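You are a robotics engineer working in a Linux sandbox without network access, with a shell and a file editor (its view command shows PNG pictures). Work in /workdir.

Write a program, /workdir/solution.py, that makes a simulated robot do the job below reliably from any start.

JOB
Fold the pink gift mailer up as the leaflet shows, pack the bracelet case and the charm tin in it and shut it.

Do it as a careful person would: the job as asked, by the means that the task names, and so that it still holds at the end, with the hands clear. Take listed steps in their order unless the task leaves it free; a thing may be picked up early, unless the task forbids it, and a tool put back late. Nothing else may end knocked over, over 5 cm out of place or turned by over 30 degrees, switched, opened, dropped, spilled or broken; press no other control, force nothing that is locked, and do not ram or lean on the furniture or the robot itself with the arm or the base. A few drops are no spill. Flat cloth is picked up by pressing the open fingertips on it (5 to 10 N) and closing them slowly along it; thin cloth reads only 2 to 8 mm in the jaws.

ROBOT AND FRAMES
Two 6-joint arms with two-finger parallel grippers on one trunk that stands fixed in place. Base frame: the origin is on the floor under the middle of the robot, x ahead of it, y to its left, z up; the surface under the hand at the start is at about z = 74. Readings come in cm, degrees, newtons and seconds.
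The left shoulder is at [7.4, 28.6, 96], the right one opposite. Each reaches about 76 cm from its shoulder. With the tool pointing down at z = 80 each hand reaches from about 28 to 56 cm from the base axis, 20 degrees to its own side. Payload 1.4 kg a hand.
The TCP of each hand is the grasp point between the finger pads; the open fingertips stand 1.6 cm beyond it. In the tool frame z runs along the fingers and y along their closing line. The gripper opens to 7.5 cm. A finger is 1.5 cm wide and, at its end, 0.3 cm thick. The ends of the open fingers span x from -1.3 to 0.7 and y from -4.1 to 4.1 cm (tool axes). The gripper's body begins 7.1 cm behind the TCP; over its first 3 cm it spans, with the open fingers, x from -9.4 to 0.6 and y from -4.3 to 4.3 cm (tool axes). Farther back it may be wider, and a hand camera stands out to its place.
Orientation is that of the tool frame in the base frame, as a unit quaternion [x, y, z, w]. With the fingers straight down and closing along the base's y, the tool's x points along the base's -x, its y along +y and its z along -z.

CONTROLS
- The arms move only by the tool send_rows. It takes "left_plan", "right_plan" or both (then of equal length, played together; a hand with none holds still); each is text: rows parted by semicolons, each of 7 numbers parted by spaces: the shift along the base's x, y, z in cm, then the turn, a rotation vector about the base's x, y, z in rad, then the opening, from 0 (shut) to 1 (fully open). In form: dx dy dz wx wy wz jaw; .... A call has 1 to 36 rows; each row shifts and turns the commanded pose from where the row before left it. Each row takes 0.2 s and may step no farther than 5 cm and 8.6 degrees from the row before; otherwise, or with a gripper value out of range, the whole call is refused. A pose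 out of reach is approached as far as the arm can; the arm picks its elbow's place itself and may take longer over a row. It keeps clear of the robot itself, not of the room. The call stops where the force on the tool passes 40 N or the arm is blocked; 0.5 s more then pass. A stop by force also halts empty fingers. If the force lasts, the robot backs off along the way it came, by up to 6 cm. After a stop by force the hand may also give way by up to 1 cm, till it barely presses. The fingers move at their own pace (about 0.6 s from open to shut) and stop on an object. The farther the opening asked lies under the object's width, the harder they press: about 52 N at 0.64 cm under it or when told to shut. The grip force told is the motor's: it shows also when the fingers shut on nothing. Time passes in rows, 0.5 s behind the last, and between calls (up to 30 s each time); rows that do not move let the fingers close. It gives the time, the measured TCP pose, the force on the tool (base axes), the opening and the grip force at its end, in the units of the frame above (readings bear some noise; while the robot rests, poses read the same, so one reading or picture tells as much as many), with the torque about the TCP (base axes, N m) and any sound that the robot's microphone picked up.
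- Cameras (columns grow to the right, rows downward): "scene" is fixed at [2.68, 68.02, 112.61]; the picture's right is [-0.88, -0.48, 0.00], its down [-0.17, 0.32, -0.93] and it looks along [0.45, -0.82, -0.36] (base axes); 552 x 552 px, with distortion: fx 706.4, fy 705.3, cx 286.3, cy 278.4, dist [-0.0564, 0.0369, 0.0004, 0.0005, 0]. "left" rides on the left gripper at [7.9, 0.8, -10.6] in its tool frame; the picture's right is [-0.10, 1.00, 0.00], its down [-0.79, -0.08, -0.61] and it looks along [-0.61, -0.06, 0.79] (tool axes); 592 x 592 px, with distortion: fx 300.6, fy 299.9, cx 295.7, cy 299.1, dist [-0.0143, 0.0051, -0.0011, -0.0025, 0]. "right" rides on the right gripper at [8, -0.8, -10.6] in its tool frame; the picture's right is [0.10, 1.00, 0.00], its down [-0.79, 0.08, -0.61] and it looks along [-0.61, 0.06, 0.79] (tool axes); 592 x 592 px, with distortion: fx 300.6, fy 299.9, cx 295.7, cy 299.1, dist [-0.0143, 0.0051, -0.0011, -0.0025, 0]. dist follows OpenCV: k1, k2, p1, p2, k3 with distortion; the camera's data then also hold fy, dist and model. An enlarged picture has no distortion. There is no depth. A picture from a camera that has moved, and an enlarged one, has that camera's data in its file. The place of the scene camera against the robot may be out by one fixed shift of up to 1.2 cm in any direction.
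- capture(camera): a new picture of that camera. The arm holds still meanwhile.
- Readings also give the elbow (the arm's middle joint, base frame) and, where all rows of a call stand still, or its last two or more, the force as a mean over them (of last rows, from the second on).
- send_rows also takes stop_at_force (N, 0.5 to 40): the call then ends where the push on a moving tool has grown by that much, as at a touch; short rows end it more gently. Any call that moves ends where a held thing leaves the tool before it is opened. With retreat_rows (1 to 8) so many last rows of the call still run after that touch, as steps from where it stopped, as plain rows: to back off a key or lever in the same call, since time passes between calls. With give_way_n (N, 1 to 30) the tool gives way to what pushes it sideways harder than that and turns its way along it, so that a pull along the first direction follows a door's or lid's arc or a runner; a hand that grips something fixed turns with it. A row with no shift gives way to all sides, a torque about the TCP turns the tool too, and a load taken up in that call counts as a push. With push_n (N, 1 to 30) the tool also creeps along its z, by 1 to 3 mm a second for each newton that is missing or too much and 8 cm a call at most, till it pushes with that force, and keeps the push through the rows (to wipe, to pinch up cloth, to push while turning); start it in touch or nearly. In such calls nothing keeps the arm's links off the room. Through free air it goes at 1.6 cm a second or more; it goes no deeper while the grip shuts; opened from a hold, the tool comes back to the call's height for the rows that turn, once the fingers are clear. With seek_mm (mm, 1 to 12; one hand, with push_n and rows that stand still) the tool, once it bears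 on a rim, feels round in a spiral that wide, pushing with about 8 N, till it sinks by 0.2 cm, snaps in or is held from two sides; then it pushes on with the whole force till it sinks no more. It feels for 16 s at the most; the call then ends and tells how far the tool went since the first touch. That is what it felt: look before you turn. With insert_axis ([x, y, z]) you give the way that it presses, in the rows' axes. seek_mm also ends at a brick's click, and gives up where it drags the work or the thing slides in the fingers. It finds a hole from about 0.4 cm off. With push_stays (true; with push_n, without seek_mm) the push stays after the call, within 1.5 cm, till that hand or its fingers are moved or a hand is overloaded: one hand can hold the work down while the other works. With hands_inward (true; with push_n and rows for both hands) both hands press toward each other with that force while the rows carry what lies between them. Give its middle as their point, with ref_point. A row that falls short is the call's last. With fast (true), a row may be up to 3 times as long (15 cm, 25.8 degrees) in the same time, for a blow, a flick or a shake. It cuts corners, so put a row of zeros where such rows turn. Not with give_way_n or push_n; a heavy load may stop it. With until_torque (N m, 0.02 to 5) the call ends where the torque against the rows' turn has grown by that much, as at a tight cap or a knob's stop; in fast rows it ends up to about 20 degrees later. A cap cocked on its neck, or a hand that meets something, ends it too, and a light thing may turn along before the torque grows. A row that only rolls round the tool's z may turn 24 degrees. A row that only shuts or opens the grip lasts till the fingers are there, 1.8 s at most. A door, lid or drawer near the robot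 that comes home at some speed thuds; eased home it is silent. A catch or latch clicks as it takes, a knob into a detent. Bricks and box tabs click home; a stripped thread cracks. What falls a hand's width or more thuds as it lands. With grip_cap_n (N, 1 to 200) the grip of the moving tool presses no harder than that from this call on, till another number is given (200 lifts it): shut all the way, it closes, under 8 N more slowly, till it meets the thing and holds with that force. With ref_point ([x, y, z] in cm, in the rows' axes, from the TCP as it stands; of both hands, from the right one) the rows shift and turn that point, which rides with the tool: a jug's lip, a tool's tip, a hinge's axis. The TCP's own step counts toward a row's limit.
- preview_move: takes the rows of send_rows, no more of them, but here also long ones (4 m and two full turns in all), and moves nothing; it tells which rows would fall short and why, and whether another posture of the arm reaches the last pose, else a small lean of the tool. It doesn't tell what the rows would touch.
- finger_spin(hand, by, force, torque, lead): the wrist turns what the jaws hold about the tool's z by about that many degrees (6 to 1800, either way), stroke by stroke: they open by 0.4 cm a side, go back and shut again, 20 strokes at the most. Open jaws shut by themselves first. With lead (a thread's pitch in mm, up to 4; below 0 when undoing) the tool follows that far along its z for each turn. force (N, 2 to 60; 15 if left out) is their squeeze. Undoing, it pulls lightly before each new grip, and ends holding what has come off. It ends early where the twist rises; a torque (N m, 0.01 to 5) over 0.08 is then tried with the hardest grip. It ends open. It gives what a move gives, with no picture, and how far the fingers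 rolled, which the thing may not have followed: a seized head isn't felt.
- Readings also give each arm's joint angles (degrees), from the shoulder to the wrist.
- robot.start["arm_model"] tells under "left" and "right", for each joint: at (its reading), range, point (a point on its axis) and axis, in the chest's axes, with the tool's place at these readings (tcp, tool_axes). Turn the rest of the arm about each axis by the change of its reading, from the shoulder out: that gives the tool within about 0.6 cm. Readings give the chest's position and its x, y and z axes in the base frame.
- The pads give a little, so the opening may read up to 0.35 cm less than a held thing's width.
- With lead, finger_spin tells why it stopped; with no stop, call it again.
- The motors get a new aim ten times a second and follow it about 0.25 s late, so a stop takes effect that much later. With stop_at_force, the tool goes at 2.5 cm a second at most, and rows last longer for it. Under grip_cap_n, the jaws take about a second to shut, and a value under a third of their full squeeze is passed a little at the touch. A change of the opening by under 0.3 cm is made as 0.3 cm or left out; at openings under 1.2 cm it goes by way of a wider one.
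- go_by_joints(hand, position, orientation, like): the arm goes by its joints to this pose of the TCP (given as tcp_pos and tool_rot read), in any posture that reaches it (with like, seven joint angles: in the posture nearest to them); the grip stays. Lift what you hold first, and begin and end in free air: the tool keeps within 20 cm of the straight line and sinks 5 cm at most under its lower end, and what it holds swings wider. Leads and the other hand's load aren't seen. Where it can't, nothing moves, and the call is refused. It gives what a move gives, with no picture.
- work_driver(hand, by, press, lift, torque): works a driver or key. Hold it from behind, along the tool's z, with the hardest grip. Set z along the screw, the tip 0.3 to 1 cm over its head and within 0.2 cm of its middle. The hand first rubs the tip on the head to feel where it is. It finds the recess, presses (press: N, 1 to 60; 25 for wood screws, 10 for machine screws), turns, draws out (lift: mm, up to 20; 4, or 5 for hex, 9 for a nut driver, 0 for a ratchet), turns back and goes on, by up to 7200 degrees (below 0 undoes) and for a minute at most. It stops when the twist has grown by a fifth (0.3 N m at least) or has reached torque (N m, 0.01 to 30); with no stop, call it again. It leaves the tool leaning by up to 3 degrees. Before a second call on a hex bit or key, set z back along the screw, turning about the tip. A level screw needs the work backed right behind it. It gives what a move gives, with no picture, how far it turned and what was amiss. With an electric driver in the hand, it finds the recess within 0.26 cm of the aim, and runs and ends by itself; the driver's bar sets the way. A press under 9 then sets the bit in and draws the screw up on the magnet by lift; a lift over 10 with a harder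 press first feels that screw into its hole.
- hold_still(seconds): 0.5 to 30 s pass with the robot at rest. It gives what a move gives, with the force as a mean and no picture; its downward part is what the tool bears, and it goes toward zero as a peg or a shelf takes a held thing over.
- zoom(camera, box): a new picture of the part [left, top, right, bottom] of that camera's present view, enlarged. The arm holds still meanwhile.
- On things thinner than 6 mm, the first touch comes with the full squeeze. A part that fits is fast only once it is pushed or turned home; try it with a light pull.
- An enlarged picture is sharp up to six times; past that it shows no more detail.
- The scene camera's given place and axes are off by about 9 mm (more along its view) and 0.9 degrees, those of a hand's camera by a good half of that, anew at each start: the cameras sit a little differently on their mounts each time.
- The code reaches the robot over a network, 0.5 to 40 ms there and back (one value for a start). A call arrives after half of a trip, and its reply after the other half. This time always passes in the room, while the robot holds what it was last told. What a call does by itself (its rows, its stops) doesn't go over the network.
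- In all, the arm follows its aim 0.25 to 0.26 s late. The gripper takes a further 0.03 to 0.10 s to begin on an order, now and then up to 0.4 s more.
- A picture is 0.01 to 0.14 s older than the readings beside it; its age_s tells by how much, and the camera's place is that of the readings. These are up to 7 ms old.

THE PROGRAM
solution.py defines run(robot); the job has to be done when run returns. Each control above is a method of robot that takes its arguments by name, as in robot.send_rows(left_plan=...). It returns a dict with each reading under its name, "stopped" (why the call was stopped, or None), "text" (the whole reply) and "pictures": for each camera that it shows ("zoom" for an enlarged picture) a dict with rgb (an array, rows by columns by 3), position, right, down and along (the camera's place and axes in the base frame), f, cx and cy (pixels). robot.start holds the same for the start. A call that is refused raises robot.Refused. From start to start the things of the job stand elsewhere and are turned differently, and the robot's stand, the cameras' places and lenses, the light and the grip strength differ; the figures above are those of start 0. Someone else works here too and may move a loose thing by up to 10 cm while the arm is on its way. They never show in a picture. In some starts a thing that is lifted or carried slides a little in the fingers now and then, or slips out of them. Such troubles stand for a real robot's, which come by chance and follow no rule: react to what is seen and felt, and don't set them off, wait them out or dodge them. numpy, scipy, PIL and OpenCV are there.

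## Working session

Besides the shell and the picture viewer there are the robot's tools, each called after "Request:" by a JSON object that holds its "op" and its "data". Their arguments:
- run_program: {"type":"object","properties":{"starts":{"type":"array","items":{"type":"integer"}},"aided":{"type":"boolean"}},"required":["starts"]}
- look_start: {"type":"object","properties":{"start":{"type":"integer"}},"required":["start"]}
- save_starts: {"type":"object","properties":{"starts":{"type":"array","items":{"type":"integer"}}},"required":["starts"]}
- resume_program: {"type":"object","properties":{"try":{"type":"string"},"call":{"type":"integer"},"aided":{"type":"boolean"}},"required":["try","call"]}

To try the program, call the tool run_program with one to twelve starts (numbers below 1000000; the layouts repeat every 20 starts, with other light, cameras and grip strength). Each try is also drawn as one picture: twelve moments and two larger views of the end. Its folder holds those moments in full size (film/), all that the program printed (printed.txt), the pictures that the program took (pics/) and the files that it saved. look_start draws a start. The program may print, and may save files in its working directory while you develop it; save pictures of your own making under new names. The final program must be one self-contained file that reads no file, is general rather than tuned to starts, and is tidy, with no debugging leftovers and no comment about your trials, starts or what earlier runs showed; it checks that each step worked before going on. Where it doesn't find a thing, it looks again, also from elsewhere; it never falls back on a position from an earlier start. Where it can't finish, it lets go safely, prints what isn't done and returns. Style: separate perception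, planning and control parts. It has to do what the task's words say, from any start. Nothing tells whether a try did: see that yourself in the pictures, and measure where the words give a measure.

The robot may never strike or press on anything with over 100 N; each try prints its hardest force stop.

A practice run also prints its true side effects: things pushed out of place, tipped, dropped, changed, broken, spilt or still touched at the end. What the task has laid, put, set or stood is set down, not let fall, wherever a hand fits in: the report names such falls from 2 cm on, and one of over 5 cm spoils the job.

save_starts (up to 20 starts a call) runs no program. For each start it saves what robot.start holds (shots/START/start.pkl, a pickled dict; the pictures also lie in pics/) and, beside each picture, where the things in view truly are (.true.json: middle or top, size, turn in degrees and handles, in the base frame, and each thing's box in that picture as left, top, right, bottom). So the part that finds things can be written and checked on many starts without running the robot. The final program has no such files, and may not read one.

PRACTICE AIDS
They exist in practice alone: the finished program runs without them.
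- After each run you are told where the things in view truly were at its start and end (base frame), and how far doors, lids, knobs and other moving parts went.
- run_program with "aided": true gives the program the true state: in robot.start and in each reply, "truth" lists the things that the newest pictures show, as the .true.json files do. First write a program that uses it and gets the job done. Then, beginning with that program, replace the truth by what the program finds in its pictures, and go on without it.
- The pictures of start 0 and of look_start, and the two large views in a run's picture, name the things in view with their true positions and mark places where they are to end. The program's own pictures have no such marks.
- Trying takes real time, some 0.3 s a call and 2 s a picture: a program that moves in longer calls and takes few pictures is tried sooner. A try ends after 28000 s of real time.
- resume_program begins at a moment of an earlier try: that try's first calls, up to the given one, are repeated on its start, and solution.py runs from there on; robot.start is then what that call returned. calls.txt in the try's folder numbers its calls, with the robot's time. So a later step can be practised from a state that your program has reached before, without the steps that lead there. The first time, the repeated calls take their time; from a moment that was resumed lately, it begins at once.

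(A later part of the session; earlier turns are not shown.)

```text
truly, at the end (base frame, cm): pink gift mailer middle [38.5, 5.4, 74.1], turned 179.0 degrees; pink gift mailer wall top middle [38.6, 12.7, 79.8], turned to 91.3 degrees (shut 90.0, open 0.0); pink gift mailer front wall middle [38.6, 13.1, 77.0], turned to 89.5 degrees (shut 90.0, open 0.0); pink gift mailer inner wall middle [38.6, 12.4, 77.0], turned to 88.4 degrees (shut 90.0, open 0.0); pink gift mailer lid flap middle [38.6, 11.9, 77.4], turned to 86.8 degrees (shut 90.0, open 0.0); pink gift mailer left front ear middle [44.4, 12.6, 77.0], turned to 89.6 degrees (shut 90.0, open 0.0); pink gift mailer right side middle [29.8, 5.5, 77.0], turned to 89.4 degrees (shut 90.0, open 0.0); pink gift mailer right lid wing middle [30.4, 5.1, 77.6], turned to 93.7 degrees (shut 90.0, open 0.0); pink gift mailer lid middle [38.5, 4.7, 79.8], turned to 92.5 degrees (shut 90.0, open 0.0); pink gift mailer right back ear middle [32.7, -1.9, 77.0], turned to 89.5 degrees (shut 90.0, open 0.0); pink gift mailer back wall middle [38.4, -2.4, 77.0], turned to 87.8 degrees (shut 90.0, open 0.0); pink gift mailer left lid wing middle [46.5, 4.9, 77.6], turned to 94.3 degrees (shut 90.0, open 0.0); pink gift mailer left side middle [47.2, 5.3, 77.0], turned to 89.4 degrees (shut 90.0, open 0.0); pink gift mailer left back ear middle [44.1, -2.0, 77.0], turned to 89.5 degrees (shut 90.0, open 0.0); folding leaflet middle [70.1, 34.0, 87.3], turned 90.0 degrees
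truly, parts that move: pink gift mailer right front ear turns from 90 (shut) to 0 (open) degrees: -0 at the start, -11.5 to 160.5 on the way, 89.6 at the end; pink gift mailer right side turns from 90 (shut) to 0 (open) degrees: -0 at the start, -0 to 140.3 on the way, 89.4 at the end; pink gift mailer front wall turns from 90 (shut) to 0 (open) degrees: -0 at the start, -0.2 to 90.5 on the way, 89.5 at the end; pink gift mailer wall top turns from 90 (shut) to 0 (open) degrees: -0 at the start, -0 to 92 on the way, 91.3 at the end; pink gift mailer inner wall turns from 90 (shut) to 0 (open) degrees: -0 at the start, -0.7 to 121 on the way, 88.4 at the end; pink gift mailer right back ear turns from 90 (shut) to 0 (open) degrees: 0 at the start, -11.4 to 168.1 on the way, 89.5 at the end; pink gift mailer back wall turns from 90 (shut) to 0 (open) degrees: -0 at the start, -1.4 to 90.6 on the way, 87.8 at the end; pink gift mailer left front ear turns from 90 (shut) to 0 (open) degrees: -0 at the start, -8 to 154.4 on the way, 89.6 at the end
The mailer is folded, packed and shut.

start 516: the program ran to its end; ended at 1474 s after 858 calls; force stops 0; side effects: none; picture: runs/109_start516/film.png
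truly, at the start (base frame, cm): pink gift mailer middle [39.7, 8.4, 74.1], turned -173.0 degrees; bracelet case middle [46.2, -36.7, 74.9], turned -113.0 degrees; pink gift mailer inside top [39.7, 8.3, 74.3], turned -173.0 degrees; charm tin middle [35.6, 41.0, 74.8], turned -71.0 degrees; pink gift mailer right front ear middle [27.1, 17.3, 74.1], turned to -0.0 degrees (shut 90.0, open 0.0); pink gift mailer front wall middle [38.5, 18.9, 74.1], turned to -0.0 degrees (shut 90.0, open 0.0); pink gift mailer right side middle [28.2, 7.1, 74.1], turned to -0.0 degrees (shut 90.0, open 0.0); pink gift mailer wall top middle [38.1, 22.1, 74.1], turned to -0.0 degrees (shut 90.0, open 0.0); pink gift mailer inner wall middle [37.7, 25.2, 74.1], turned to -0.0 degrees (shut 90.0, open 0.0); pink gift mailer right back ear middle [29.4, -3.1, 74.1], turned to 0.0 degrees (shut 90.0, open 0.0); pink gift mailer left front ear middle [49.9, 19.9, 74.1], turned to -0.0 degrees (shut 90.0, open 0.0); pink gift mailer back wall middle [40.9, -2.0, 74.1], turned to -0.0 degrees (shut 90.0, open 0.0); pink gift mailer left side middle [51.1, 9.7, 74.1], turned to -0.0 degrees (shut 90.0, open 0.0); pink gift mailer lid flap middle [43.1, -21.4, 74.1], turned to 0.0 degrees (shut 90.0, open 0.0); pink gift mailer right lid wing middle [31.7, -13.5, 74.1], turned to 0.0 degrees (shut 90.0, open 0.0); pink gift mailer left back ear middle [52.3, -0.5, 74.1], turned to 0.0 degrees (shut 90.0, open 0.0)
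truly, at the end (base frame, cm): pink gift mailer middle [39.4, 6.5, 74.1], turned -180.0 degrees; pink gift mailer wall top middle [39.3, 13.9, 79.8], turned to 91.0 degrees (shut 90.0, open 0.0); pink gift mailer front wall middle [39.3, 14.2, 77.0], turned to 89.5 degrees (shut 90.0, open 0.0); pink gift mailer inner wall middle [39.3, 13.5, 77.0], turned to 88.3 degrees (shut 90.0, open 0.0); pink gift mailer lid flap middle [39.3, 13.0, 77.3], turned to 86.9 degrees (shut 90.0, open 0.0); pink gift mailer right side middle [30.7, 6.5, 77.0], turned to 89.4 degrees (shut 90.0, open 0.0); pink gift mailer right lid wing middle [31.3, 6.1, 77.6], turned to 92.6 degrees (shut 90.0, open 0.0); pink gift mailer lid middle [39.4, 5.8, 79.7], turned to 92.9 degrees (shut 90.0, open 0.0); folding leaflet middle [65.1, 34.0, 87.3], turned 90.0 degrees; pink gift mailer left lid wing middle [47.3, 6.1, 77.6], turned to 96.8 degrees (shut 90.0, open 0.0); pink gift mailer left side middle [48.0, 6.5, 77.0], turned to 89.4 degrees (shut 90.0, open 0.0); pink gift mailer right back ear middle [33.6, -0.8, 77.0], turned to 89.5 degrees (shut 90.0, open 0.0); pink gift mailer back wall middle [39.4, -1.2, 77.0], turned to 87.9 degrees (shut 90.0, open 0.0); pink gift mailer left back ear middle [45.1, -0.8, 77.0], turned to 89.5 degrees (shut 90.0, open 0.0)
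truly, parts that move: pink gift mailer right front ear turns from 90 (shut) to 0 (open) degrees: -0 at the start, -6.6 to 165.4 on the way, 89.6 at the end; pink gift mailer front wall turns from 90 (shut) to 0 (open) degrees: -0 at the start, -0.2 to 90.5 on the way, 89.5 at the end; pink gift mailer right side turns from 90 (shut) to 0 (open) degrees: -0 at the start, -0 to 138 on the way, 89.4 at the end; pink gift mailer wall top turns from 90 (shut) to 0 (open) degrees: -0 at the start, -0 to 92.2 on the way, 91 at the end; pink gift mailer inner wall turns from 90 (shut) to 0 (open) degrees: -0 at the start, -0.6 to 121.6 on the way, 88.3 at the end; pink gift mailer right back ear turns from 90 (shut) to 0 (open) degrees: 0 at the start, -6.6 to 166.4 on the way, 89.5 at the end; pink gift mailer left front ear turns from 90 (shut) to 0 (open) degrees: -0 at the start, -4.7 to 152.9 on the way, 89.6 at the end; pink gift mailer back wall turns from 90 (shut) to 0 (open) degrees: -0 at the start, -1.8 to 90.5 on the way, 87.9 at the end
Backing off: a move was cut short: the left hand cannot follow.
The mailer is folded, packed and shut.

start 517: the program ran to its end; ended at 1560 s after 922 calls; force stops 0; side effects: none; picture: runs/109_start517/film.png
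truly, at the start (base frame, cm): pink gift mailer middle [33.8, 0.1, 74.1], turned 151.0 degrees; bracelet case middle [38.8, -32.7, 74.9], turned -11.0 degrees; pink gift mailer inside top [33.7, 0.0, 74.3], turned 151.0 degrees; charm tin middle [46.5, 37.7, 74.8], turned -3.0 degrees; pink gift mailer back wall middle [28.6, -9.1, 74.1], turned to -0.0 degrees (shut 90.0, open 0.0); pink gift mailer left back ear middle [38.8, -14.5, 74.1], turned to 0.0 degrees (shut 90.0, open 0.0); pink gift mailer lid middle [23.7, -17.8, 74.1], turned to -0.0 degrees (shut 90.0, open 0.0); pink gift mailer right front ear middle [28.8, 14.7, 74.1], turned to -0.0 degrees (shut 90.0, open 0.0); pink gift mailer left lid wing middle [32.6, -23.1, 74.1], turned to 0.0 degrees (shut 90.0, open 0.0); pink gift mailer front wall middle [39.0, 9.3, 74.1], turned to -0.0 degrees (shut 90.0, open 0.0); pink gift mailer left side middle [43.8, -5.5, 74.1], turned to -0.0 degrees (shut 90.0, open 0.0); pink gift mailer wall top middle [40.5, 12.1, 74.1], turned to -0.0 degrees (shut 90.0, open 0.0); pink gift mailer right side middle [23.8, 5.8, 74.1], turned to -0.0 degrees (shut 90.0, open 0.0); pink gift mailer right back ear middle [18.8, -3.2, 74.1], turned to 0.0 degrees (shut 90.0, open 0.0); pink gift mailer inner wall middle [42.1, 14.8, 74.1], turned to -0.0 degrees (shut 90.0, open 0.0); pink gift mailer right lid wing middle [14.5, -13.0, 74.1], turned to 0.0 degrees (shut 90.0, open 0.0)
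truly, at the end (base frame, cm): pink gift mailer middle [40.4, 5.9, 74.1], turned 178.0 degrees; pink gift mailer inside top [40.4, 5.7, 74.3], turned 178.0 degrees; pink gift mailer wall top middle [40.7, 13.2, 79.9], turned to 89.6 degrees (shut 90.0, open 0.0); pink gift mailer front wall middle [40.7, 13.5, 77.0], turned to 89.5 degrees (shut 90.0, open 0.0); pink gift mailer inner wall middle [40.7, 12.8, 77.0], turned to 89.7 degrees (shut 90.0, open 0.0); pink gift mailer lid flap middle [40.7, 12.4, 77.3], turned to 87.1 degrees (shut 90.0, open 0.0); pink gift mailer left front ear middle [46.4, 13.0, 77.0], turned to 89.6 degrees (shut 90.0, open 0.0); pink gift mailer right side middle [31.7, 6.2, 77.0], turned to 89.4 degrees (shut 90.0, open 0.0); pink gift mailer right lid wing middle [32.3, 5.8, 77.6], turned to 93.1 degrees (shut 90.0, open 0.0); pink gift mailer lid middle [40.4, 5.2, 79.8], turned to 92.7 degrees (shut 90.0, open 0.0); folding leaflet middle [65.1, 29.0, 87.3], turned 90.0 degrees; pink gift mailer left lid wing middle [48.4, 5.1, 77.6], turned to 93.6 degrees (shut 90.0, open 0.0); pink gift mailer right back ear middle [34.4, -1.2, 77.0], turned to 89.5 degrees (shut 90.0, open 0.0); pink gift mailer left side middle [49.1, 5.5, 77.0], turned to 89.4 degrees (shut 90.0, open 0.0); pink gift mailer back wall middle [40.1, -1.9, 77.0], turned to 87.8 degrees (shut 90.0, open 0.0); mailer leaflet middle [67.4, -19.8, 87.3], turned -85.0 degrees
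truly, parts that move: pink gift mailer back wall turns from 90 (shut) to 0 (open) degrees: -0 at the start, -1.5 to 90.5 on the way, 87.8 at the end; pink gift mailer left back ear turns from 90 (shut) to 0 (open) degrees: 0 at the start, -7.3 to 167.3 on the way, 89.5 at the end; pink gift mailer lid turns from 90 (shut) to 0 (open) degrees: -0 at the start, -0.7 to 92.7 on the way, 92.7 at the end; pink gift mailer right front ear turns from 90 (shut) to 0 (open) degrees: -0 at the start, -13.9 to 163.3 on the way, 89.6 at the end; pink gift mailer left lid wing turns from 90 (shut) to 0 (open) degrees: 0 at the start, -0.2 to 159.4 on the way, 93.6 at the end; pink gift mailer front wall turns from 90 (shut) to 0 (open) degrees: -0 at the start, -0.2 to 90.5 on the way, 89.5 at the end; pink gift mailer left side turns from 90 (shut) to 0 (open) degrees: -0 at the start, -0.1 to 138.3 on the way, 89.4 at the end; pink gift mailer wall top turns from 90 (shut) to 0 (open) degrees: -0 at the start, -0 to 90.9 on the way, 89.6 at the end
The mailer is folded, packed and shut.

start 518: the program ran to its end; ended at 1309 s after 710 calls; force stops 0; side effects: none; picture: runs/109_start518/film.png
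truly, at the start (base frame, cm): pink gift mailer middle [40.1, 6.6, 74.1], turned -159.0 degrees; bracelet case middle [49.4, -37.7, 74.9], turned -57.0 degrees; pink gift mailer inside top [40.2, 6.4, 74.3], turned -159.0 degrees; charm tin middle [45.1, 40.9, 74.8], turned 63.0 degrees; pink gift mailer right front ear middle [25.8, 12.2, 74.1], turned to -0.0 degrees (shut 90.0, open 0.0); pink gift mailer wall top middle [35.3, 19.4, 74.1], turned to -0.0 degrees (shut 90.0, open 0.0); pink gift mailer front wall middle [36.4, 16.4, 74.1], turned to -0.0 degrees (shut 90.0, open 0.0); pink gift mailer inner wall middle [34.2, 22.4, 74.1], turned to -0.0 degrees (shut 90.0, open 0.0); pink gift mailer right side middle [29.3, 2.5, 74.1], turned to -0.0 degrees (shut 90.0, open 0.0); pink gift mailer left front ear middle [47.3, 20.2, 74.1], turned to -0.0 degrees (shut 90.0, open 0.0); pink gift mailer left side middle [50.9, 10.6, 74.1], turned to -0.0 degrees (shut 90.0, open 0.0); pink gift mailer right back ear middle [33.0, -7.1, 74.1], turned to 0.0 degrees (shut 90.0, open 0.0); pink gift mailer back wall middle [43.8, -3.3, 74.1], turned to -0.0 degrees (shut 90.0, open 0.0); pink gift mailer lid flap middle [50.7, -21.6, 74.1], turned to 0.0 degrees (shut 90.0, open 0.0); pink gift mailer right lid wing middle [37.7, -16.6, 74.1], turned to 0.0 degrees (shut 90.0, open 0.0); pink gift mailer left back ear middle [54.5, 1.0, 74.1], turned to 0.0 degrees (shut 90.0, open 0.0)
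truly, at the end (base frame, cm): pink gift mailer middle [41.4, 6.8, 74.1], turned -179.0 degrees; pink gift mailer inside top [41.4, 6.6, 74.3], turned -179.0 degrees; pink gift mailer wall top middle [41.3, 14.2, 79.8], turned to 90.6 degrees (shut 90.0, open 0.0); pink gift mailer front wall middle [41.3, 14.5, 77.0], turned to 89.5 degrees (shut 90.0, open 0.0); pink gift mailer inner wall middle [41.3, 13.8, 77.0], turned to 88.7 degrees (shut 90.0, open 0.0); pink gift mailer lid flap middle [41.3, 13.3, 77.2], turned to 86.8 degrees (shut 90.0, open 0.0); pink gift mailer right side middle [32.8, 6.6, 77.0], turned to 89.4 degrees (shut 90.0, open 0.0); pink gift mailer right lid wing middle [33.4, 6.2, 77.6], turned to 94.1 degrees (shut 90.0, open 0.0); pink gift mailer lid middle [41.5, 6.1, 79.7], turned to 93.0 degrees (shut 90.0, open 0.0); pink gift mailer left lid wing middle [49.4, 6.6, 77.6], turned to 95.3 degrees (shut 90.0, open 0.0); pink gift mailer left side middle [50.1, 7.0, 77.0], turned to 89.4 degrees (shut 90.0, open 0.0); pink gift mailer right back ear middle [35.9, -0.7, 77.0], turned to 89.5 degrees (shut 90.0, open 0.0); pink gift mailer back wall middle [41.6, -1.0, 77.0], turned to 87.9 degrees (shut 90.0, open 0.0); folding leaflet middle [70.1, 39.0, 87.3], turned 90.0 degrees
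truly, parts that move: pink gift mailer right front ear turns from 90 (shut) to 0 (open) degrees: -0 at the start, -7.8 to 165.7 on the way, 89.6 at the end; pink gift mailer wall top turns from 90 (shut) to 0 (open) degrees: -0 at the start, -0 to 91.8 on the way, 90.6 at the end; pink gift mailer front wall turns from 90 (shut) to 0 (open) degrees: -0 at the start, -0.2 to 90.5 on the way, 89.5 at the end; pink gift mailer inner wall turns from 90 (shut) to 0 (open) degrees: -0 at the start, -0.3 to 121.9 on the way, 88.7 at the end; pink gift mailer right side turns from 90 (shut) to 0 (open) degrees: -0 at the start, -0 to 138.6 on the way, 89.4 at the end; pink gift mailer left front ear turns from 90 (shut) to 0 (open) degrees: -0 at the start, -5.1 to 150.8 on the way, 89.6 at the end; pink gift mailer left side turns from 90 (shut) to 0 (open) degrees: -0 at the start, -0 to 137.1 on the way, 89.4 at the end; pink gift mailer right back ear turns from 90 (shut) to 0 (open) degrees: 0 at the start, -7.8 to 166.7 on the way, 89.5 at the end
The mailer is folded, packed and shut.

start 519: the program ran to its end; ended at 1452 s after 815 calls; force stops 0; side effects: none; picture: runs/109_start519/film.png
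truly, at the start (base frame, cm): pink gift mailer middle [47.6, 19.2, 74.1], turned -166.0 degrees; bracelet case middle [48.6, -23.4, 74.9], turned -150.0 degrees; pink gift mailer inside top [47.6, 19.1, 74.3], turned -166.0 degrees; charm tin middle [52.7, 47.3, 74.8], turned 142.0 degrees; pink gift mailer right front ear middle [33.9, 26.4, 74.1], turned to -0.0 degrees (shut 90.0, open 0.0); pink gift mailer right side middle [36.4, 16.4, 74.1], turned to -0.0 degrees (shut 90.0, open 0.0); pink gift mailer front wall middle [45.0, 29.4, 74.1], turned to -0.0 degrees (shut 90.0, open 0.0); pink gift mailer wall top middle [44.3, 32.5, 74.1], turned to -0.0 degrees (shut 90.0, open 0.0); pink gift mailer inner wall middle [43.5, 35.6, 74.1], turned to -0.0 degrees (shut 90.0, open 0.0); pink gift mailer right back ear middle [38.9, 6.5, 74.1], turned to 0.0 degrees (shut 90.0, open 0.0); pink gift mailer right lid wing middle [42.5, -3.5, 74.1], turned to 0.0 degrees (shut 90.0, open 0.0); pink gift mailer back wall middle [50.1, 9.0, 74.1], turned to -0.0 degrees (shut 90.0, open 0.0); pink gift mailer left front ear middle [56.3, 32.0, 74.1], turned to -0.0 degrees (shut 90.0, open 0.0); pink gift mailer left side middle [58.8, 22.0, 74.1], turned to -0.0 degrees (shut 90.0, open 0.0); pink gift mailer lid middle [52.5, -0.7, 74.1], turned to 0.0 degrees (shut 90.0, open 0.0); pink gift mailer left back ear middle [61.2, 12.0, 74.1], turned to 0.0 degrees (shut 90.0, open 0.0)
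truly, at the end (base frame, cm): pink gift mailer middle [40.4, 5.4, 74.1], turned -180.0 degrees; pink gift mailer inside top [40.4, 5.3, 74.3], turned -180.0 degrees; pink gift mailer wall top middle [40.4, 12.8, 79.8], turned to 91.2 degrees (shut 90.0, open 0.0); pink gift mailer front wall middle [40.4, 13.1, 77.0], turned to 89.5 degrees (shut 90.0, open 0.0); pink gift mailer inner wall middle [40.4, 12.4, 77.0], turned to 88.1 degrees (shut 90.0, open 0.0); pink gift mailer lid flap middle [40.4, 12.0, 77.2], turned to 86.8 degrees (shut 90.0, open 0.0); pink gift mailer right side middle [31.8, 5.4, 77.0], turned to 89.5 degrees (shut 90.0, open 0.0); pink gift mailer right lid wing middle [32.5, 5.0, 77.6], turned to 96.2 degrees (shut 90.0, open 0.0); pink gift mailer lid middle [40.4, 4.7, 79.7], turned to 93.1 degrees (shut 90.0, open 0.0); pink gift mailer right back ear middle [34.7, -1.9, 77.0], turned to 89.5 degrees (shut 90.0, open 0.0); pink gift mailer back wall middle [40.5, -2.3, 77.0], turned to 87.9 degrees (shut 90.0, open 0.0); pink gift mailer left lid wing middle [48.4, 5.1, 77.6], turned to 95.2 degrees (shut 90.0, open 0.0); pink gift mailer left side middle [49.1, 5.5, 77.0], turned to 89.5 degrees (shut 90.0, open 0.0); pink gift mailer left back ear middle [46.2, -1.9, 77.0], turned to 89.5 degrees (shut 90.0, open 0.0)
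truly, parts that move: pink gift mailer right front ear turns from 90 (shut) to 0 (open) degrees: -0 at the start, -10.3 to 162.5 on the way, 89.6 at the end; pink gift mailer right side turns from 90 (shut) to 0 (open) degrees: -0 at the start, -0.1 to 139.7 on the way, 89.5 at the end; pink gift mailer front wall turns from 90 (shut) to 0 (open) degrees: -0 at the start, -0.2 to 90.6 on the way, 89.5 at the end; pink gift mailer wall top turns from 90 (shut) to 0 (open) degrees: -0 at the start, -0 to 92.4 on the way, 91.2 at the end; pink gift mailer inner wall turns from 90 (shut) to 0 (open) degrees: -0 at the start, -0.8 to 122.8 on the way, 88.1 at the end; pink gift mailer right back ear turns from 90 (shut) to 0 (open) degrees: 0 at the start, -10.2 to 167.1 on the way, 89.5 at the end; pink gift mailer right lid wing turns from 90 (shut) to 0 (open) degrees: 0 at the start, 0 to 161.9 on the way, 96.2 at the end; pink gift mailer back wall turns from 90 (shut) to 0 (open) degrees: -0 at the start, -1.6 to 90.5 on the way, 87.9 at the end
The mailer is folded, packed and shut.
```

```bash
cd /workdir; cat dev/endview.py; python3 dev/endview.py runs/109_start51[0-4]; cp /tmp/end.png /tmp/end_a.png; python3 dev/endview.py runs/109_start51[5-9]; cp /tmp/end.png /tmp/end_b.png; cp solution.py dev/solution_run109.py
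```

```text
import sys,glob,os,cv2,numpy as np
tiles=[]
for d in sys.argv[1:]:
    ps=sorted(glob.glob(d+'/pics/*.png'),key=lambda f:int(os.path.basename(f).split('_')[0]))
    k=max(i for i,f in enumerate(ps) if 'right' in f and i>0 and 'right' in ps[i-1] and 'left' in ps[i-2])
    a=cv2.imread(ps[k-2])[30:430,96:496]; b=cv2.imread(sorted(glob.glob(d+'/film/*.png'))[-1]); b=cv2.resize(b,(552,552))[170:520,110:460]
    t=np.vstack([cv2.resize(a,(300,300)),cv2.resize(b,(300,300))]); cv2.putText(t,d[-8:],(5,18),0,0.6,(255,255,255),2); tiles.append(t)
while len(tiles)%5: tiles.append(tiles[0]*0)
cv2.imwrite('/tmp/end.png',np.vstack([np.hstack(tiles[i:i+5]) for i in range(0,len(tiles),5)]))
```

View /tmp/end_a.png

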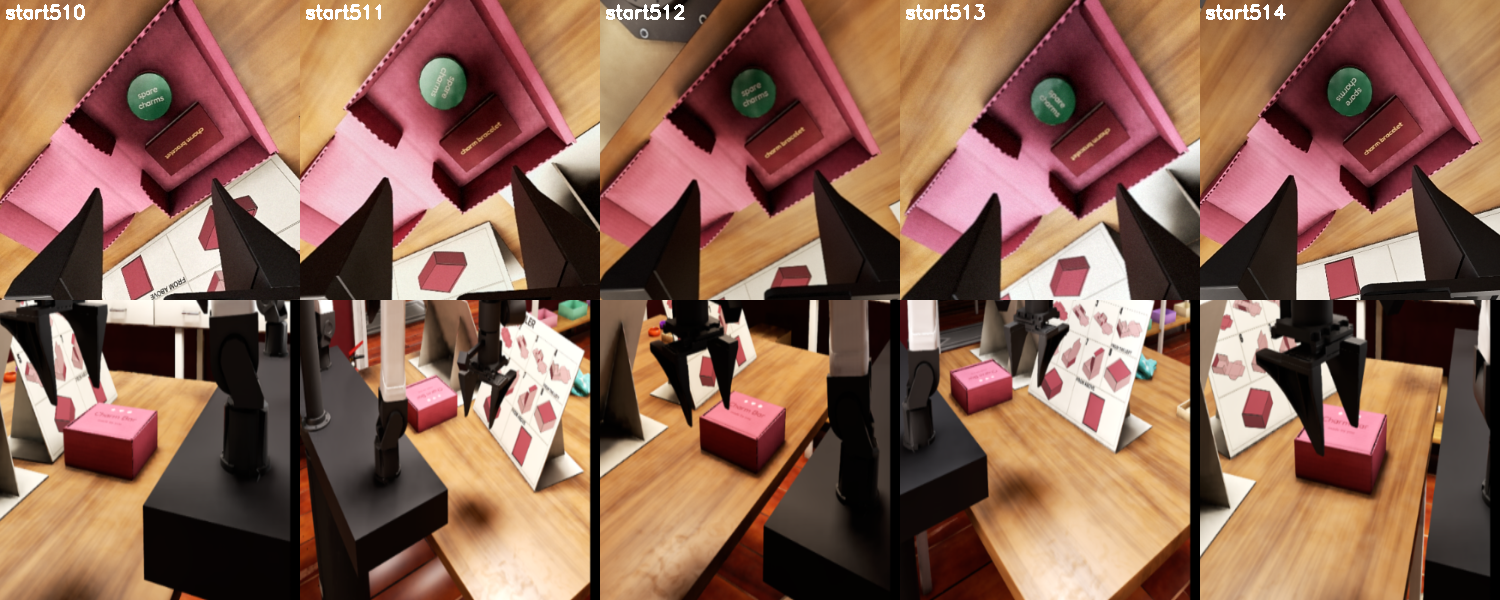

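View /tmp/end_b.png

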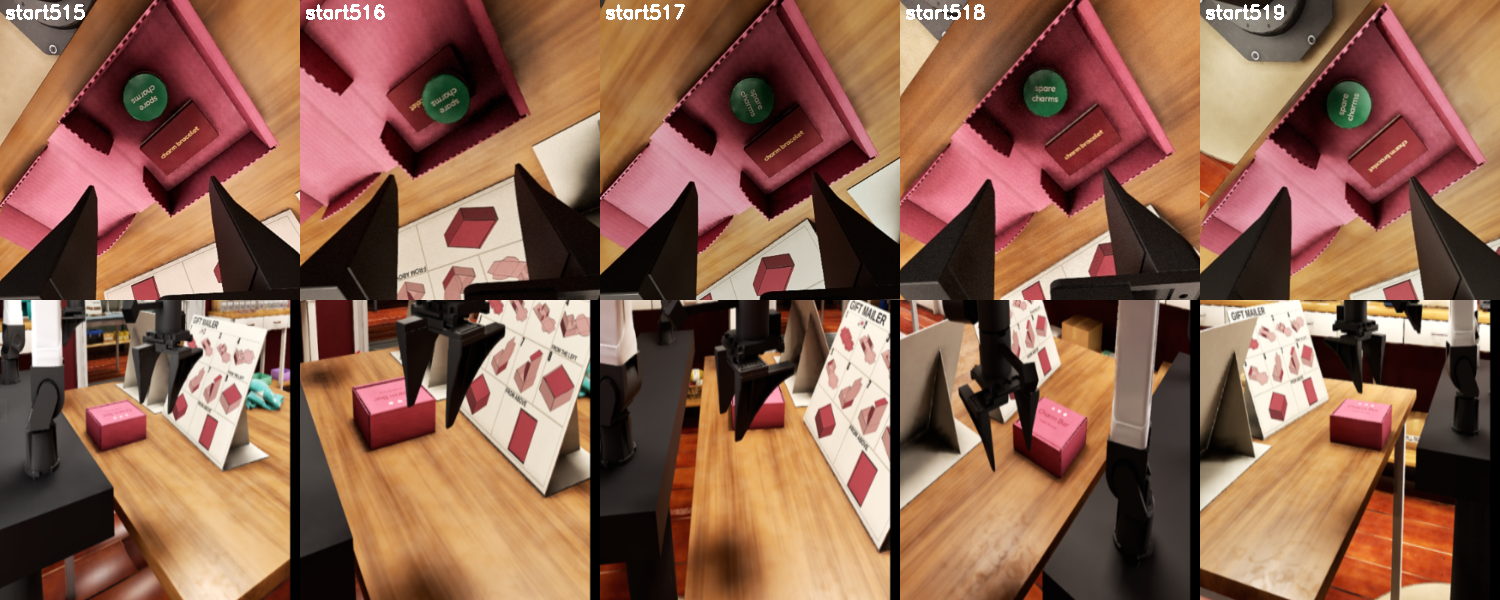

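```bash
cd /workdir; cat src/f_packing.py
```

```text
CARRY_HEIGHT = 8.8
GENTLE_GRIP = 24        # newtons; the full squeeze would crush a thing


class Packer(Folder):
    """Sliding things and the mailer about on the table, and packing."""

    def in_mailer(self, points, mailer=None):
        """Places on the table in the mailer's axes."""
        x, y, yaw = self.pose if mailer is None else mailer
        return (np.asarray(points) - (x, y)) @ turn(EZ, yaw)[:2, :2]

    def shoulder_bearing(self, hand, place):
        dx, dy = self.control.arms[hand].points[0][:2] - place
        return np.degrees(np.arctan2(dy, dx))

    def obstacles(self, besides=None):
        """Points on all that a hand has to keep clear of while it handles one thing."""
        card = surface_points(self.estimate.frames(), 0.5)
        others = [np.c_[thing.corners(*seen), np.full(len(thing.outline), TABLE + thing.height)]
                  for thing, seen in self.sightings.items() if thing is not besides]
        return np.vstack([card[card[:, 2] > TABLE + 0.8], *others])

    def first_possible(self, hand, choices, obstacles, least=0.0):
        """The first of (choice, stations) whose stations are all within reach and clear, else the one that lacks least."""
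        best = None
        for choice, stations in choices:
            if not any(touches(station, obstacles) for station in stations):
                lack = max(self.control.crowding(hand, station) for station in stations)
                if lack == 0:
                    return choice
                if lack < least:
                    best, least = choice, lack
        return best

    def base_height(self, place):
        """The height of what a thing lies on."""
        card = surface_points(self.estimate.frames(), 0.5)
        return CARD * (np.linalg.norm(card - (*place, TABLE), axis=1).min() < 1.0)

    def find_thing(self, thing):
        """Looks at a thing from close by; where it has gone, looks about for it."""
        hand = thing.hand
        self.park(OTHER[hand])
        self.rise(hand)
        for _ in range(3):
            if thing in self.sightings:
                place = self.sightings[thing][0]
                bearing = self.shoulder_bearing(hand, place)
                for swerve in (0, -OWN[hand] * 50):
                    views = [on_table((*place, 1), bearing + 180 + swerve, lean, bearing, JAW, ref=SIGHT) for lean in range(0, 60, 8)]
                    view = self.first_possible(hand, [(view, [view]) for view in views], self.obstacles(thing))
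                    pictures = [self.picture_from(hand, view)] if view else []
                    self.room.see_table(self.estimate.views(pictures))
                    if view and self.note_things(pictures, [thing]):
                        if np.linalg.norm(self.sightings[thing][0] - place) < 4:
                            return self.sightings[thing]
                        break
                else:
                    del self.sightings[thing]
            else:
                self.note_things(self.pictures_of_table(), [thing])
        raise Trouble(f"the {thing.name} is not to be seen")

    def slide_thing(self, thing, goal):
        """Draws a thing over the table with a fingertip on its top."""
        hand, (place, _) = thing.hand, self.sightings[thing]
        bearing, top = self.shoulder_bearing(hand, place), thing.height + self.base_height(place)
        ahead = 0.3 * thing.width / 2 * unit(goal - place)

        def press(spot, height, grip, push=(0, 0, 0)):
            return on_table((*spot + ahead, top + height), *grip, 0, push)

        grips = [(bearing + 180, lean, bearing) for lean in (0, 10, 20, 30)]
        grips += [(bearing + OWN[hand] * 90, lean, bearing) for lean in (0, 20, 38, 46, 54)]
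        grips += [(-OWN[hand] * heading, lean, 0) for lean in (0, 12, 24, 36) for heading in (90, 45)]
        grip = self.first_possible(hand, [(grip, [press(spot, height, grip) for spot in (place, goal) for height in (-1, 5)])
                                          for grip in grips], self.obstacles(thing), 2.0)
        if grip is None:
            raise Trouble(f"the {thing.name} is out of reach")
        self.come_over(hand, press(place, 5, grip), max(self.travel_height(), TABLE + 7))
        self.control.move(hand, press(place, 1.5, grip), grip_cap_n=200)
        self.control.settle(hand, press(place, 1.5, grip), tries=1, within=0.4)
        lift = self.control.bear_down(hand, press(place, 0, grip, (0, 0, -12)), 0.9)
        if carry(self.control.pose(hand), TIP)[2] < TABLE + top / 2:
            raise Trouble(f"the {thing.name} is no longer where it was seen")
        shares = np.linspace(0, 1, 2 + int(np.linalg.norm(goal - place) / 2))[1:]
        drag = (*4 * unit(goal - place), -12)
        self.control.press_along(hand, [press(place + share * (goal - place), 0, grip, drag) for share in shares], lift, chunk=2)
        self.control.move(hand, press(goal, 0.8, grip), press(goal, 5, grip), step=1)
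        self.sightings[thing] = (goal, self.sightings[thing][1])

    def in_the_way(self, thing, place, goal):
        """Whether a thing would meet the mailer on its way to a pose, or the hands that work at its ends there."""
        card = surface_points(panel_frames(np.eye(4), self.estimate.angles), 1.0)[:, :2]
        swept = min(np.linalg.norm(card - self.in_mailer(place, self.pose + share * (goal - self.pose)), axis=1).min()
                    - (2.5 if share > 0.5 else 5 * share) for share in np.linspace(0.1, 1, 10))
        u, v = self.in_mailer(place, goal)
        return swept < thing.radius or (abs(u) < 5 + thing.radius and -37 - thing.radius < v < 24 + thing.radius)

    def clear_way(self, goal):
        for thing in THINGS:
            for _ in range(3):
                if thing not in self.sightings or self.packed(thing) or not self.in_the_way(thing, self.sightings[thing][0], goal):
                    break
                place = spot = self.find_thing(thing)[0]
                outward = vec(0, np.sign(place[1] - goal[1] + 6))
                while self.in_the_way(thing, spot, goal):
                    spot = spot + outward
                if spot is not place:
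                    self.slide_thing(thing, spot + 2 * outward)
                    self.find_thing(thing)

    def slide_mailer(self, goal):
        """Draws the mailer over the table with a fingertip near a corner of its floor and one near a corner of its lid."""
        start, control, force = self.pose, self.control, 12
        corners = {"left": ((6.8, 5.8), (-6.8, 5.8), (5, 3.5), (-5, 3.5), (4, 1), (-4, 1), (0, 0)),
                   "right": ((-6.5, -25.8), (6.5, -25.8), (-4, -24), (4, -24), (0, -19))}

        def press(hand, share, height, grip, push=0):
            (spot, heading, lean), s = grip, OWN[hand]
            point, here, there = (self.at((*spot, 0), 0, mailer=start + part * (goal - start)).point[:2] for part in (share, 0, 1))
            way = unit(there - here) * min(4 * share, np.linalg.norm(there - here), 1)
            creep = 0.12 * (point - here) + 0.5 * way
            return on_table((*point + creep, CARD + height), -s * heading, lean, s * (180 - heading), 0, push * vec(*0.45 * way, -1))

        grips, lifts, walls = {}, {}, self.obstacles()
        slip = min(1.5 / (np.linalg.norm(goal[:2] - start[:2]) + 0.1), 0.5)
        for hand in HANDS:
            choices = [(spot, heading, lean) for spot in corners[hand] for lean in (16, 8, 24) for heading in (70, 90, 50, 110)]
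            grips[hand] = self.first_possible(hand, (
                (grip, [press(hand, share, height, grip, push) for share in (0, 1) for height, push in ((0, force), (7, 0))])
                for grip in choices if not any(touches(press(hand, share, 0, grip), walls, margin=1.0) for share in (0, slip))),
                walls[:0], 1.5)
            if grips[hand] is None:
                raise Trouble("the mailer is out of reach")
        self.park("right")
        for hand, grip in grips.items():
            self.come_over(hand, press(hand, 0, 4, grip), max(self.travel_height(), TABLE + 5))
            control.move(hand, press(hand, 0, 1.6, grip))
            control.settle(hand, press(hand, 0, 1.6, grip), tries=1)
            lifts[hand] = control.bear_down(hand, press(hand, 0, 0, grip, force), 1.0)
        count = 3 + int(max(np.abs(goal - start) / (2, 2, 5)))
        for share in np.linspace(0, 1, count)[1:]:
            control.move_both(step=0.6, **{hand: [press(hand, share, lifts[hand], grip, force)] for hand, grip in grips.items()})
            for hand in HANDS:
                lifts[hand] += np.clip((control.force(hand)[2] - force) / 35, -0.3, 0.4)
        control.move_both(step=1, **{hand: [press(hand, 1, height, grip) for height in (1, 4)] for hand, grip in grips.items()})
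        self.estimate.place(goal, 1.5, 5)

    def holds(self, thing):
        return abs(self.control.opening(thing.hand) - thing.width + 0.15) < 0.6

    def packed(self, thing):
        """Whether a thing lies within the tray, clear of where the wings and the flap go."""
        if thing not in self.sightings:
            return False
        u, v = self.in_mailer(thing.corners(*self.sightings[thing])).T
        return np.abs(u).max() < 7.3 and np.abs(v + 0.2).max() < 5.8

    def room_for(self, thing):
        """The best place for a thing in the tray (mailer axes)."""
        if thing is CASE or not self.packed(CASE):
            return vec(2.8, -0.2) if thing is CASE else vec(-3.7, -0.2)
        case = self.in_mailer(CASE.corners(*self.sightings[CASE])).astype(np.float32)
        spots = [(u, v) for u in np.arange(-4.2, 4.3, 0.6) for v in np.arange(-2.6, 2.3, 0.6)]
        return vec(*max(spots, key=lambda s: min(-cv2.pointPolygonTest(case, s, True), 3.8) - 0.05 * np.hypot(*s)))

    def plan_carry(self, thing):
        """Heading of the pick, lean, and heading of the put; None if the thing cannot be taken where it lies."""
        hand, (place, yaw), spot = thing.hand, self.sightings[thing], self.room_for(thing)
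        facing = self.shoulder_bearing(hand, place) + 180
        if thing is CASE:
            picks, puts, leans = (facing + wrap(yaw - facing, 180), facing + wrap(yaw - facing, 180) + 180), (90,), (22, 28, 14, 5)
        else:
            picks, puts, leans = facing + vec(0, -30, 30, -60, 60, -90), (0, -90, -45, 45), (12, 22, 0)
        low = 0.6 + self.base_height(place)
        return self.first_possible(hand, (
            ((pick, lean, put), [on_table((*place, z), pick, lean, pick + 180, JAW) for z in (low, 3.5, 6.5, 9)]
             + [self.at((*spot, z), put, lean, put + 180, thing.width + 0.8) for z in (0.9, 9)])
            for lean in leans for pick in picks for put in puts), self.obstacles(thing))

    def take(self, thing, heading, lean):
        """Grips a thing low by its sides; says whether that worked."""
        hand, control, (place, yaw) = thing.hand, self.control, self.sightings[thing]
        self.come_over(hand, on_table((*place, 9), heading, lean, heading + 180, JAW), max(self.travel_height(), TABLE + 9))
        control.move(hand, on_table((*place, 5.5), heading, lean, heading + 180, JAW), grip_cap_n=200)
        if self.note_things([control.picture(hand)], [thing]):
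            if np.linalg.norm(self.sightings[thing][0] - place) > 1.5:
                return False
            heading += wrap(self.sightings[thing][1] - yaw, 180) * (thing is CASE)
            place = self.sightings[thing][0]
        low = on_table((*place, 0.4 + 0.01 * lean + self.base_height(place)), heading, lean, heading + 180, JAW)
        control.move(hand, low.shifted(2.5 * EZ))
        control.settle(hand, low.shifted(2.5 * EZ), tries=1, within=0.3)
        control.move(hand, control.station[hand].shifted(-2.5 * EZ), step=1)
        if carry(control.pose(hand), TIP)[2] < low.point[2] + 0.9:
            control.settle(hand, low)
            control.grip(hand, 0, rows=7, grip_cap_n=GENTLE_GRIP)
        if not self.holds(thing):
            self.let_go(hand, JAW)
        return self.holds(thing)

    def carry_in(self, thing, heading, lean):
        """Sets the thing in the hand down in the tray; goes no farther with it once it has slipped out."""
        hand, control, spot = thing.hand, self.control, self.room_for(thing)

        def over(z):
            return self.at((*spot, z), heading, lean, heading + 180, 0)

        control.move(hand, control.station[hand].shifted((TABLE + CARRY_HEIGHT - control.station[hand].point[2]) * EZ), step=2)
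        if self.holds(thing):
            control.swing(**{hand: over(CARRY_HEIGHT)})
        if self.holds(thing):
            control.settle(hand, over(CARRY_HEIGHT))
            control.move(hand, control.station[hand].shifted((2.5 - CARRY_HEIGHT) * EZ), step=2)
        if self.holds(thing):
            control.move(hand, over(0.75 + 0.01 * lean), step=0.6)
            control.settle(hand, over(0.75 + 0.01 * lean))
            self.sightings[thing] = (over(0).point[:2], self.pose[2] + heading)
        control.grip(hand, thing.width + 0.8, rows=4)
        self.rise(hand)

    def pack(self, thing):
        """Carries a thing into the tray, or first draws it to where it can be taken."""
        hand, control = thing.hand, self.control
        place, _ = self.find_thing(thing)
        if self.packed(thing):
            return
        plan = self.plan_carry(thing)
        if plan is None:
            handy = vec(max(36, self.room.edge + 8), OWN[hand] * np.clip(abs(place[1]), 38, 44))
            self.slide_thing(thing, place + np.clip(handy - place, -16, 16))
            return
        pick, lean, put = plan
        if not self.take(thing, pick, lean):
            return
        taken_at = control.station[hand]
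        with self.checked(hand, 0):
            try:
                self.carry_in(thing, put, lean)
            except Trouble:
                if self.holds(thing):
                    self.come_over(hand, taken_at, TABLE + CARRY_HEIGHT)
                    control.move(hand, taken_at, step=1.5)
                raise
        self.find_thing(thing)
```

```bash
cd /workdir; ls runs/109_start516; cat runs/109_start516/printed.txt; ls runs/109_start516/pics | grep png | wc -l; grep -n "" runs/109_start516/calls.txt | sed -n 1,5p | cut -c1-300; grep -n "cap" runs/109_start516/calls.txt | grep -v capture | cut -c1-220 | head -40
```

```text
calls.txt
film
film.png
pics
printed.txt
solution.py
Backing off: a move was cut short: the left hand cannot follow.
The mailer is folded, packed and shut.
101
1:1 0.7 s go_by_joints
2:2 1.5 s go_by_joints
3:3 4.6 s send_rows
4:4 8.2 s send_rows
5:5 8.2 s zoom
```

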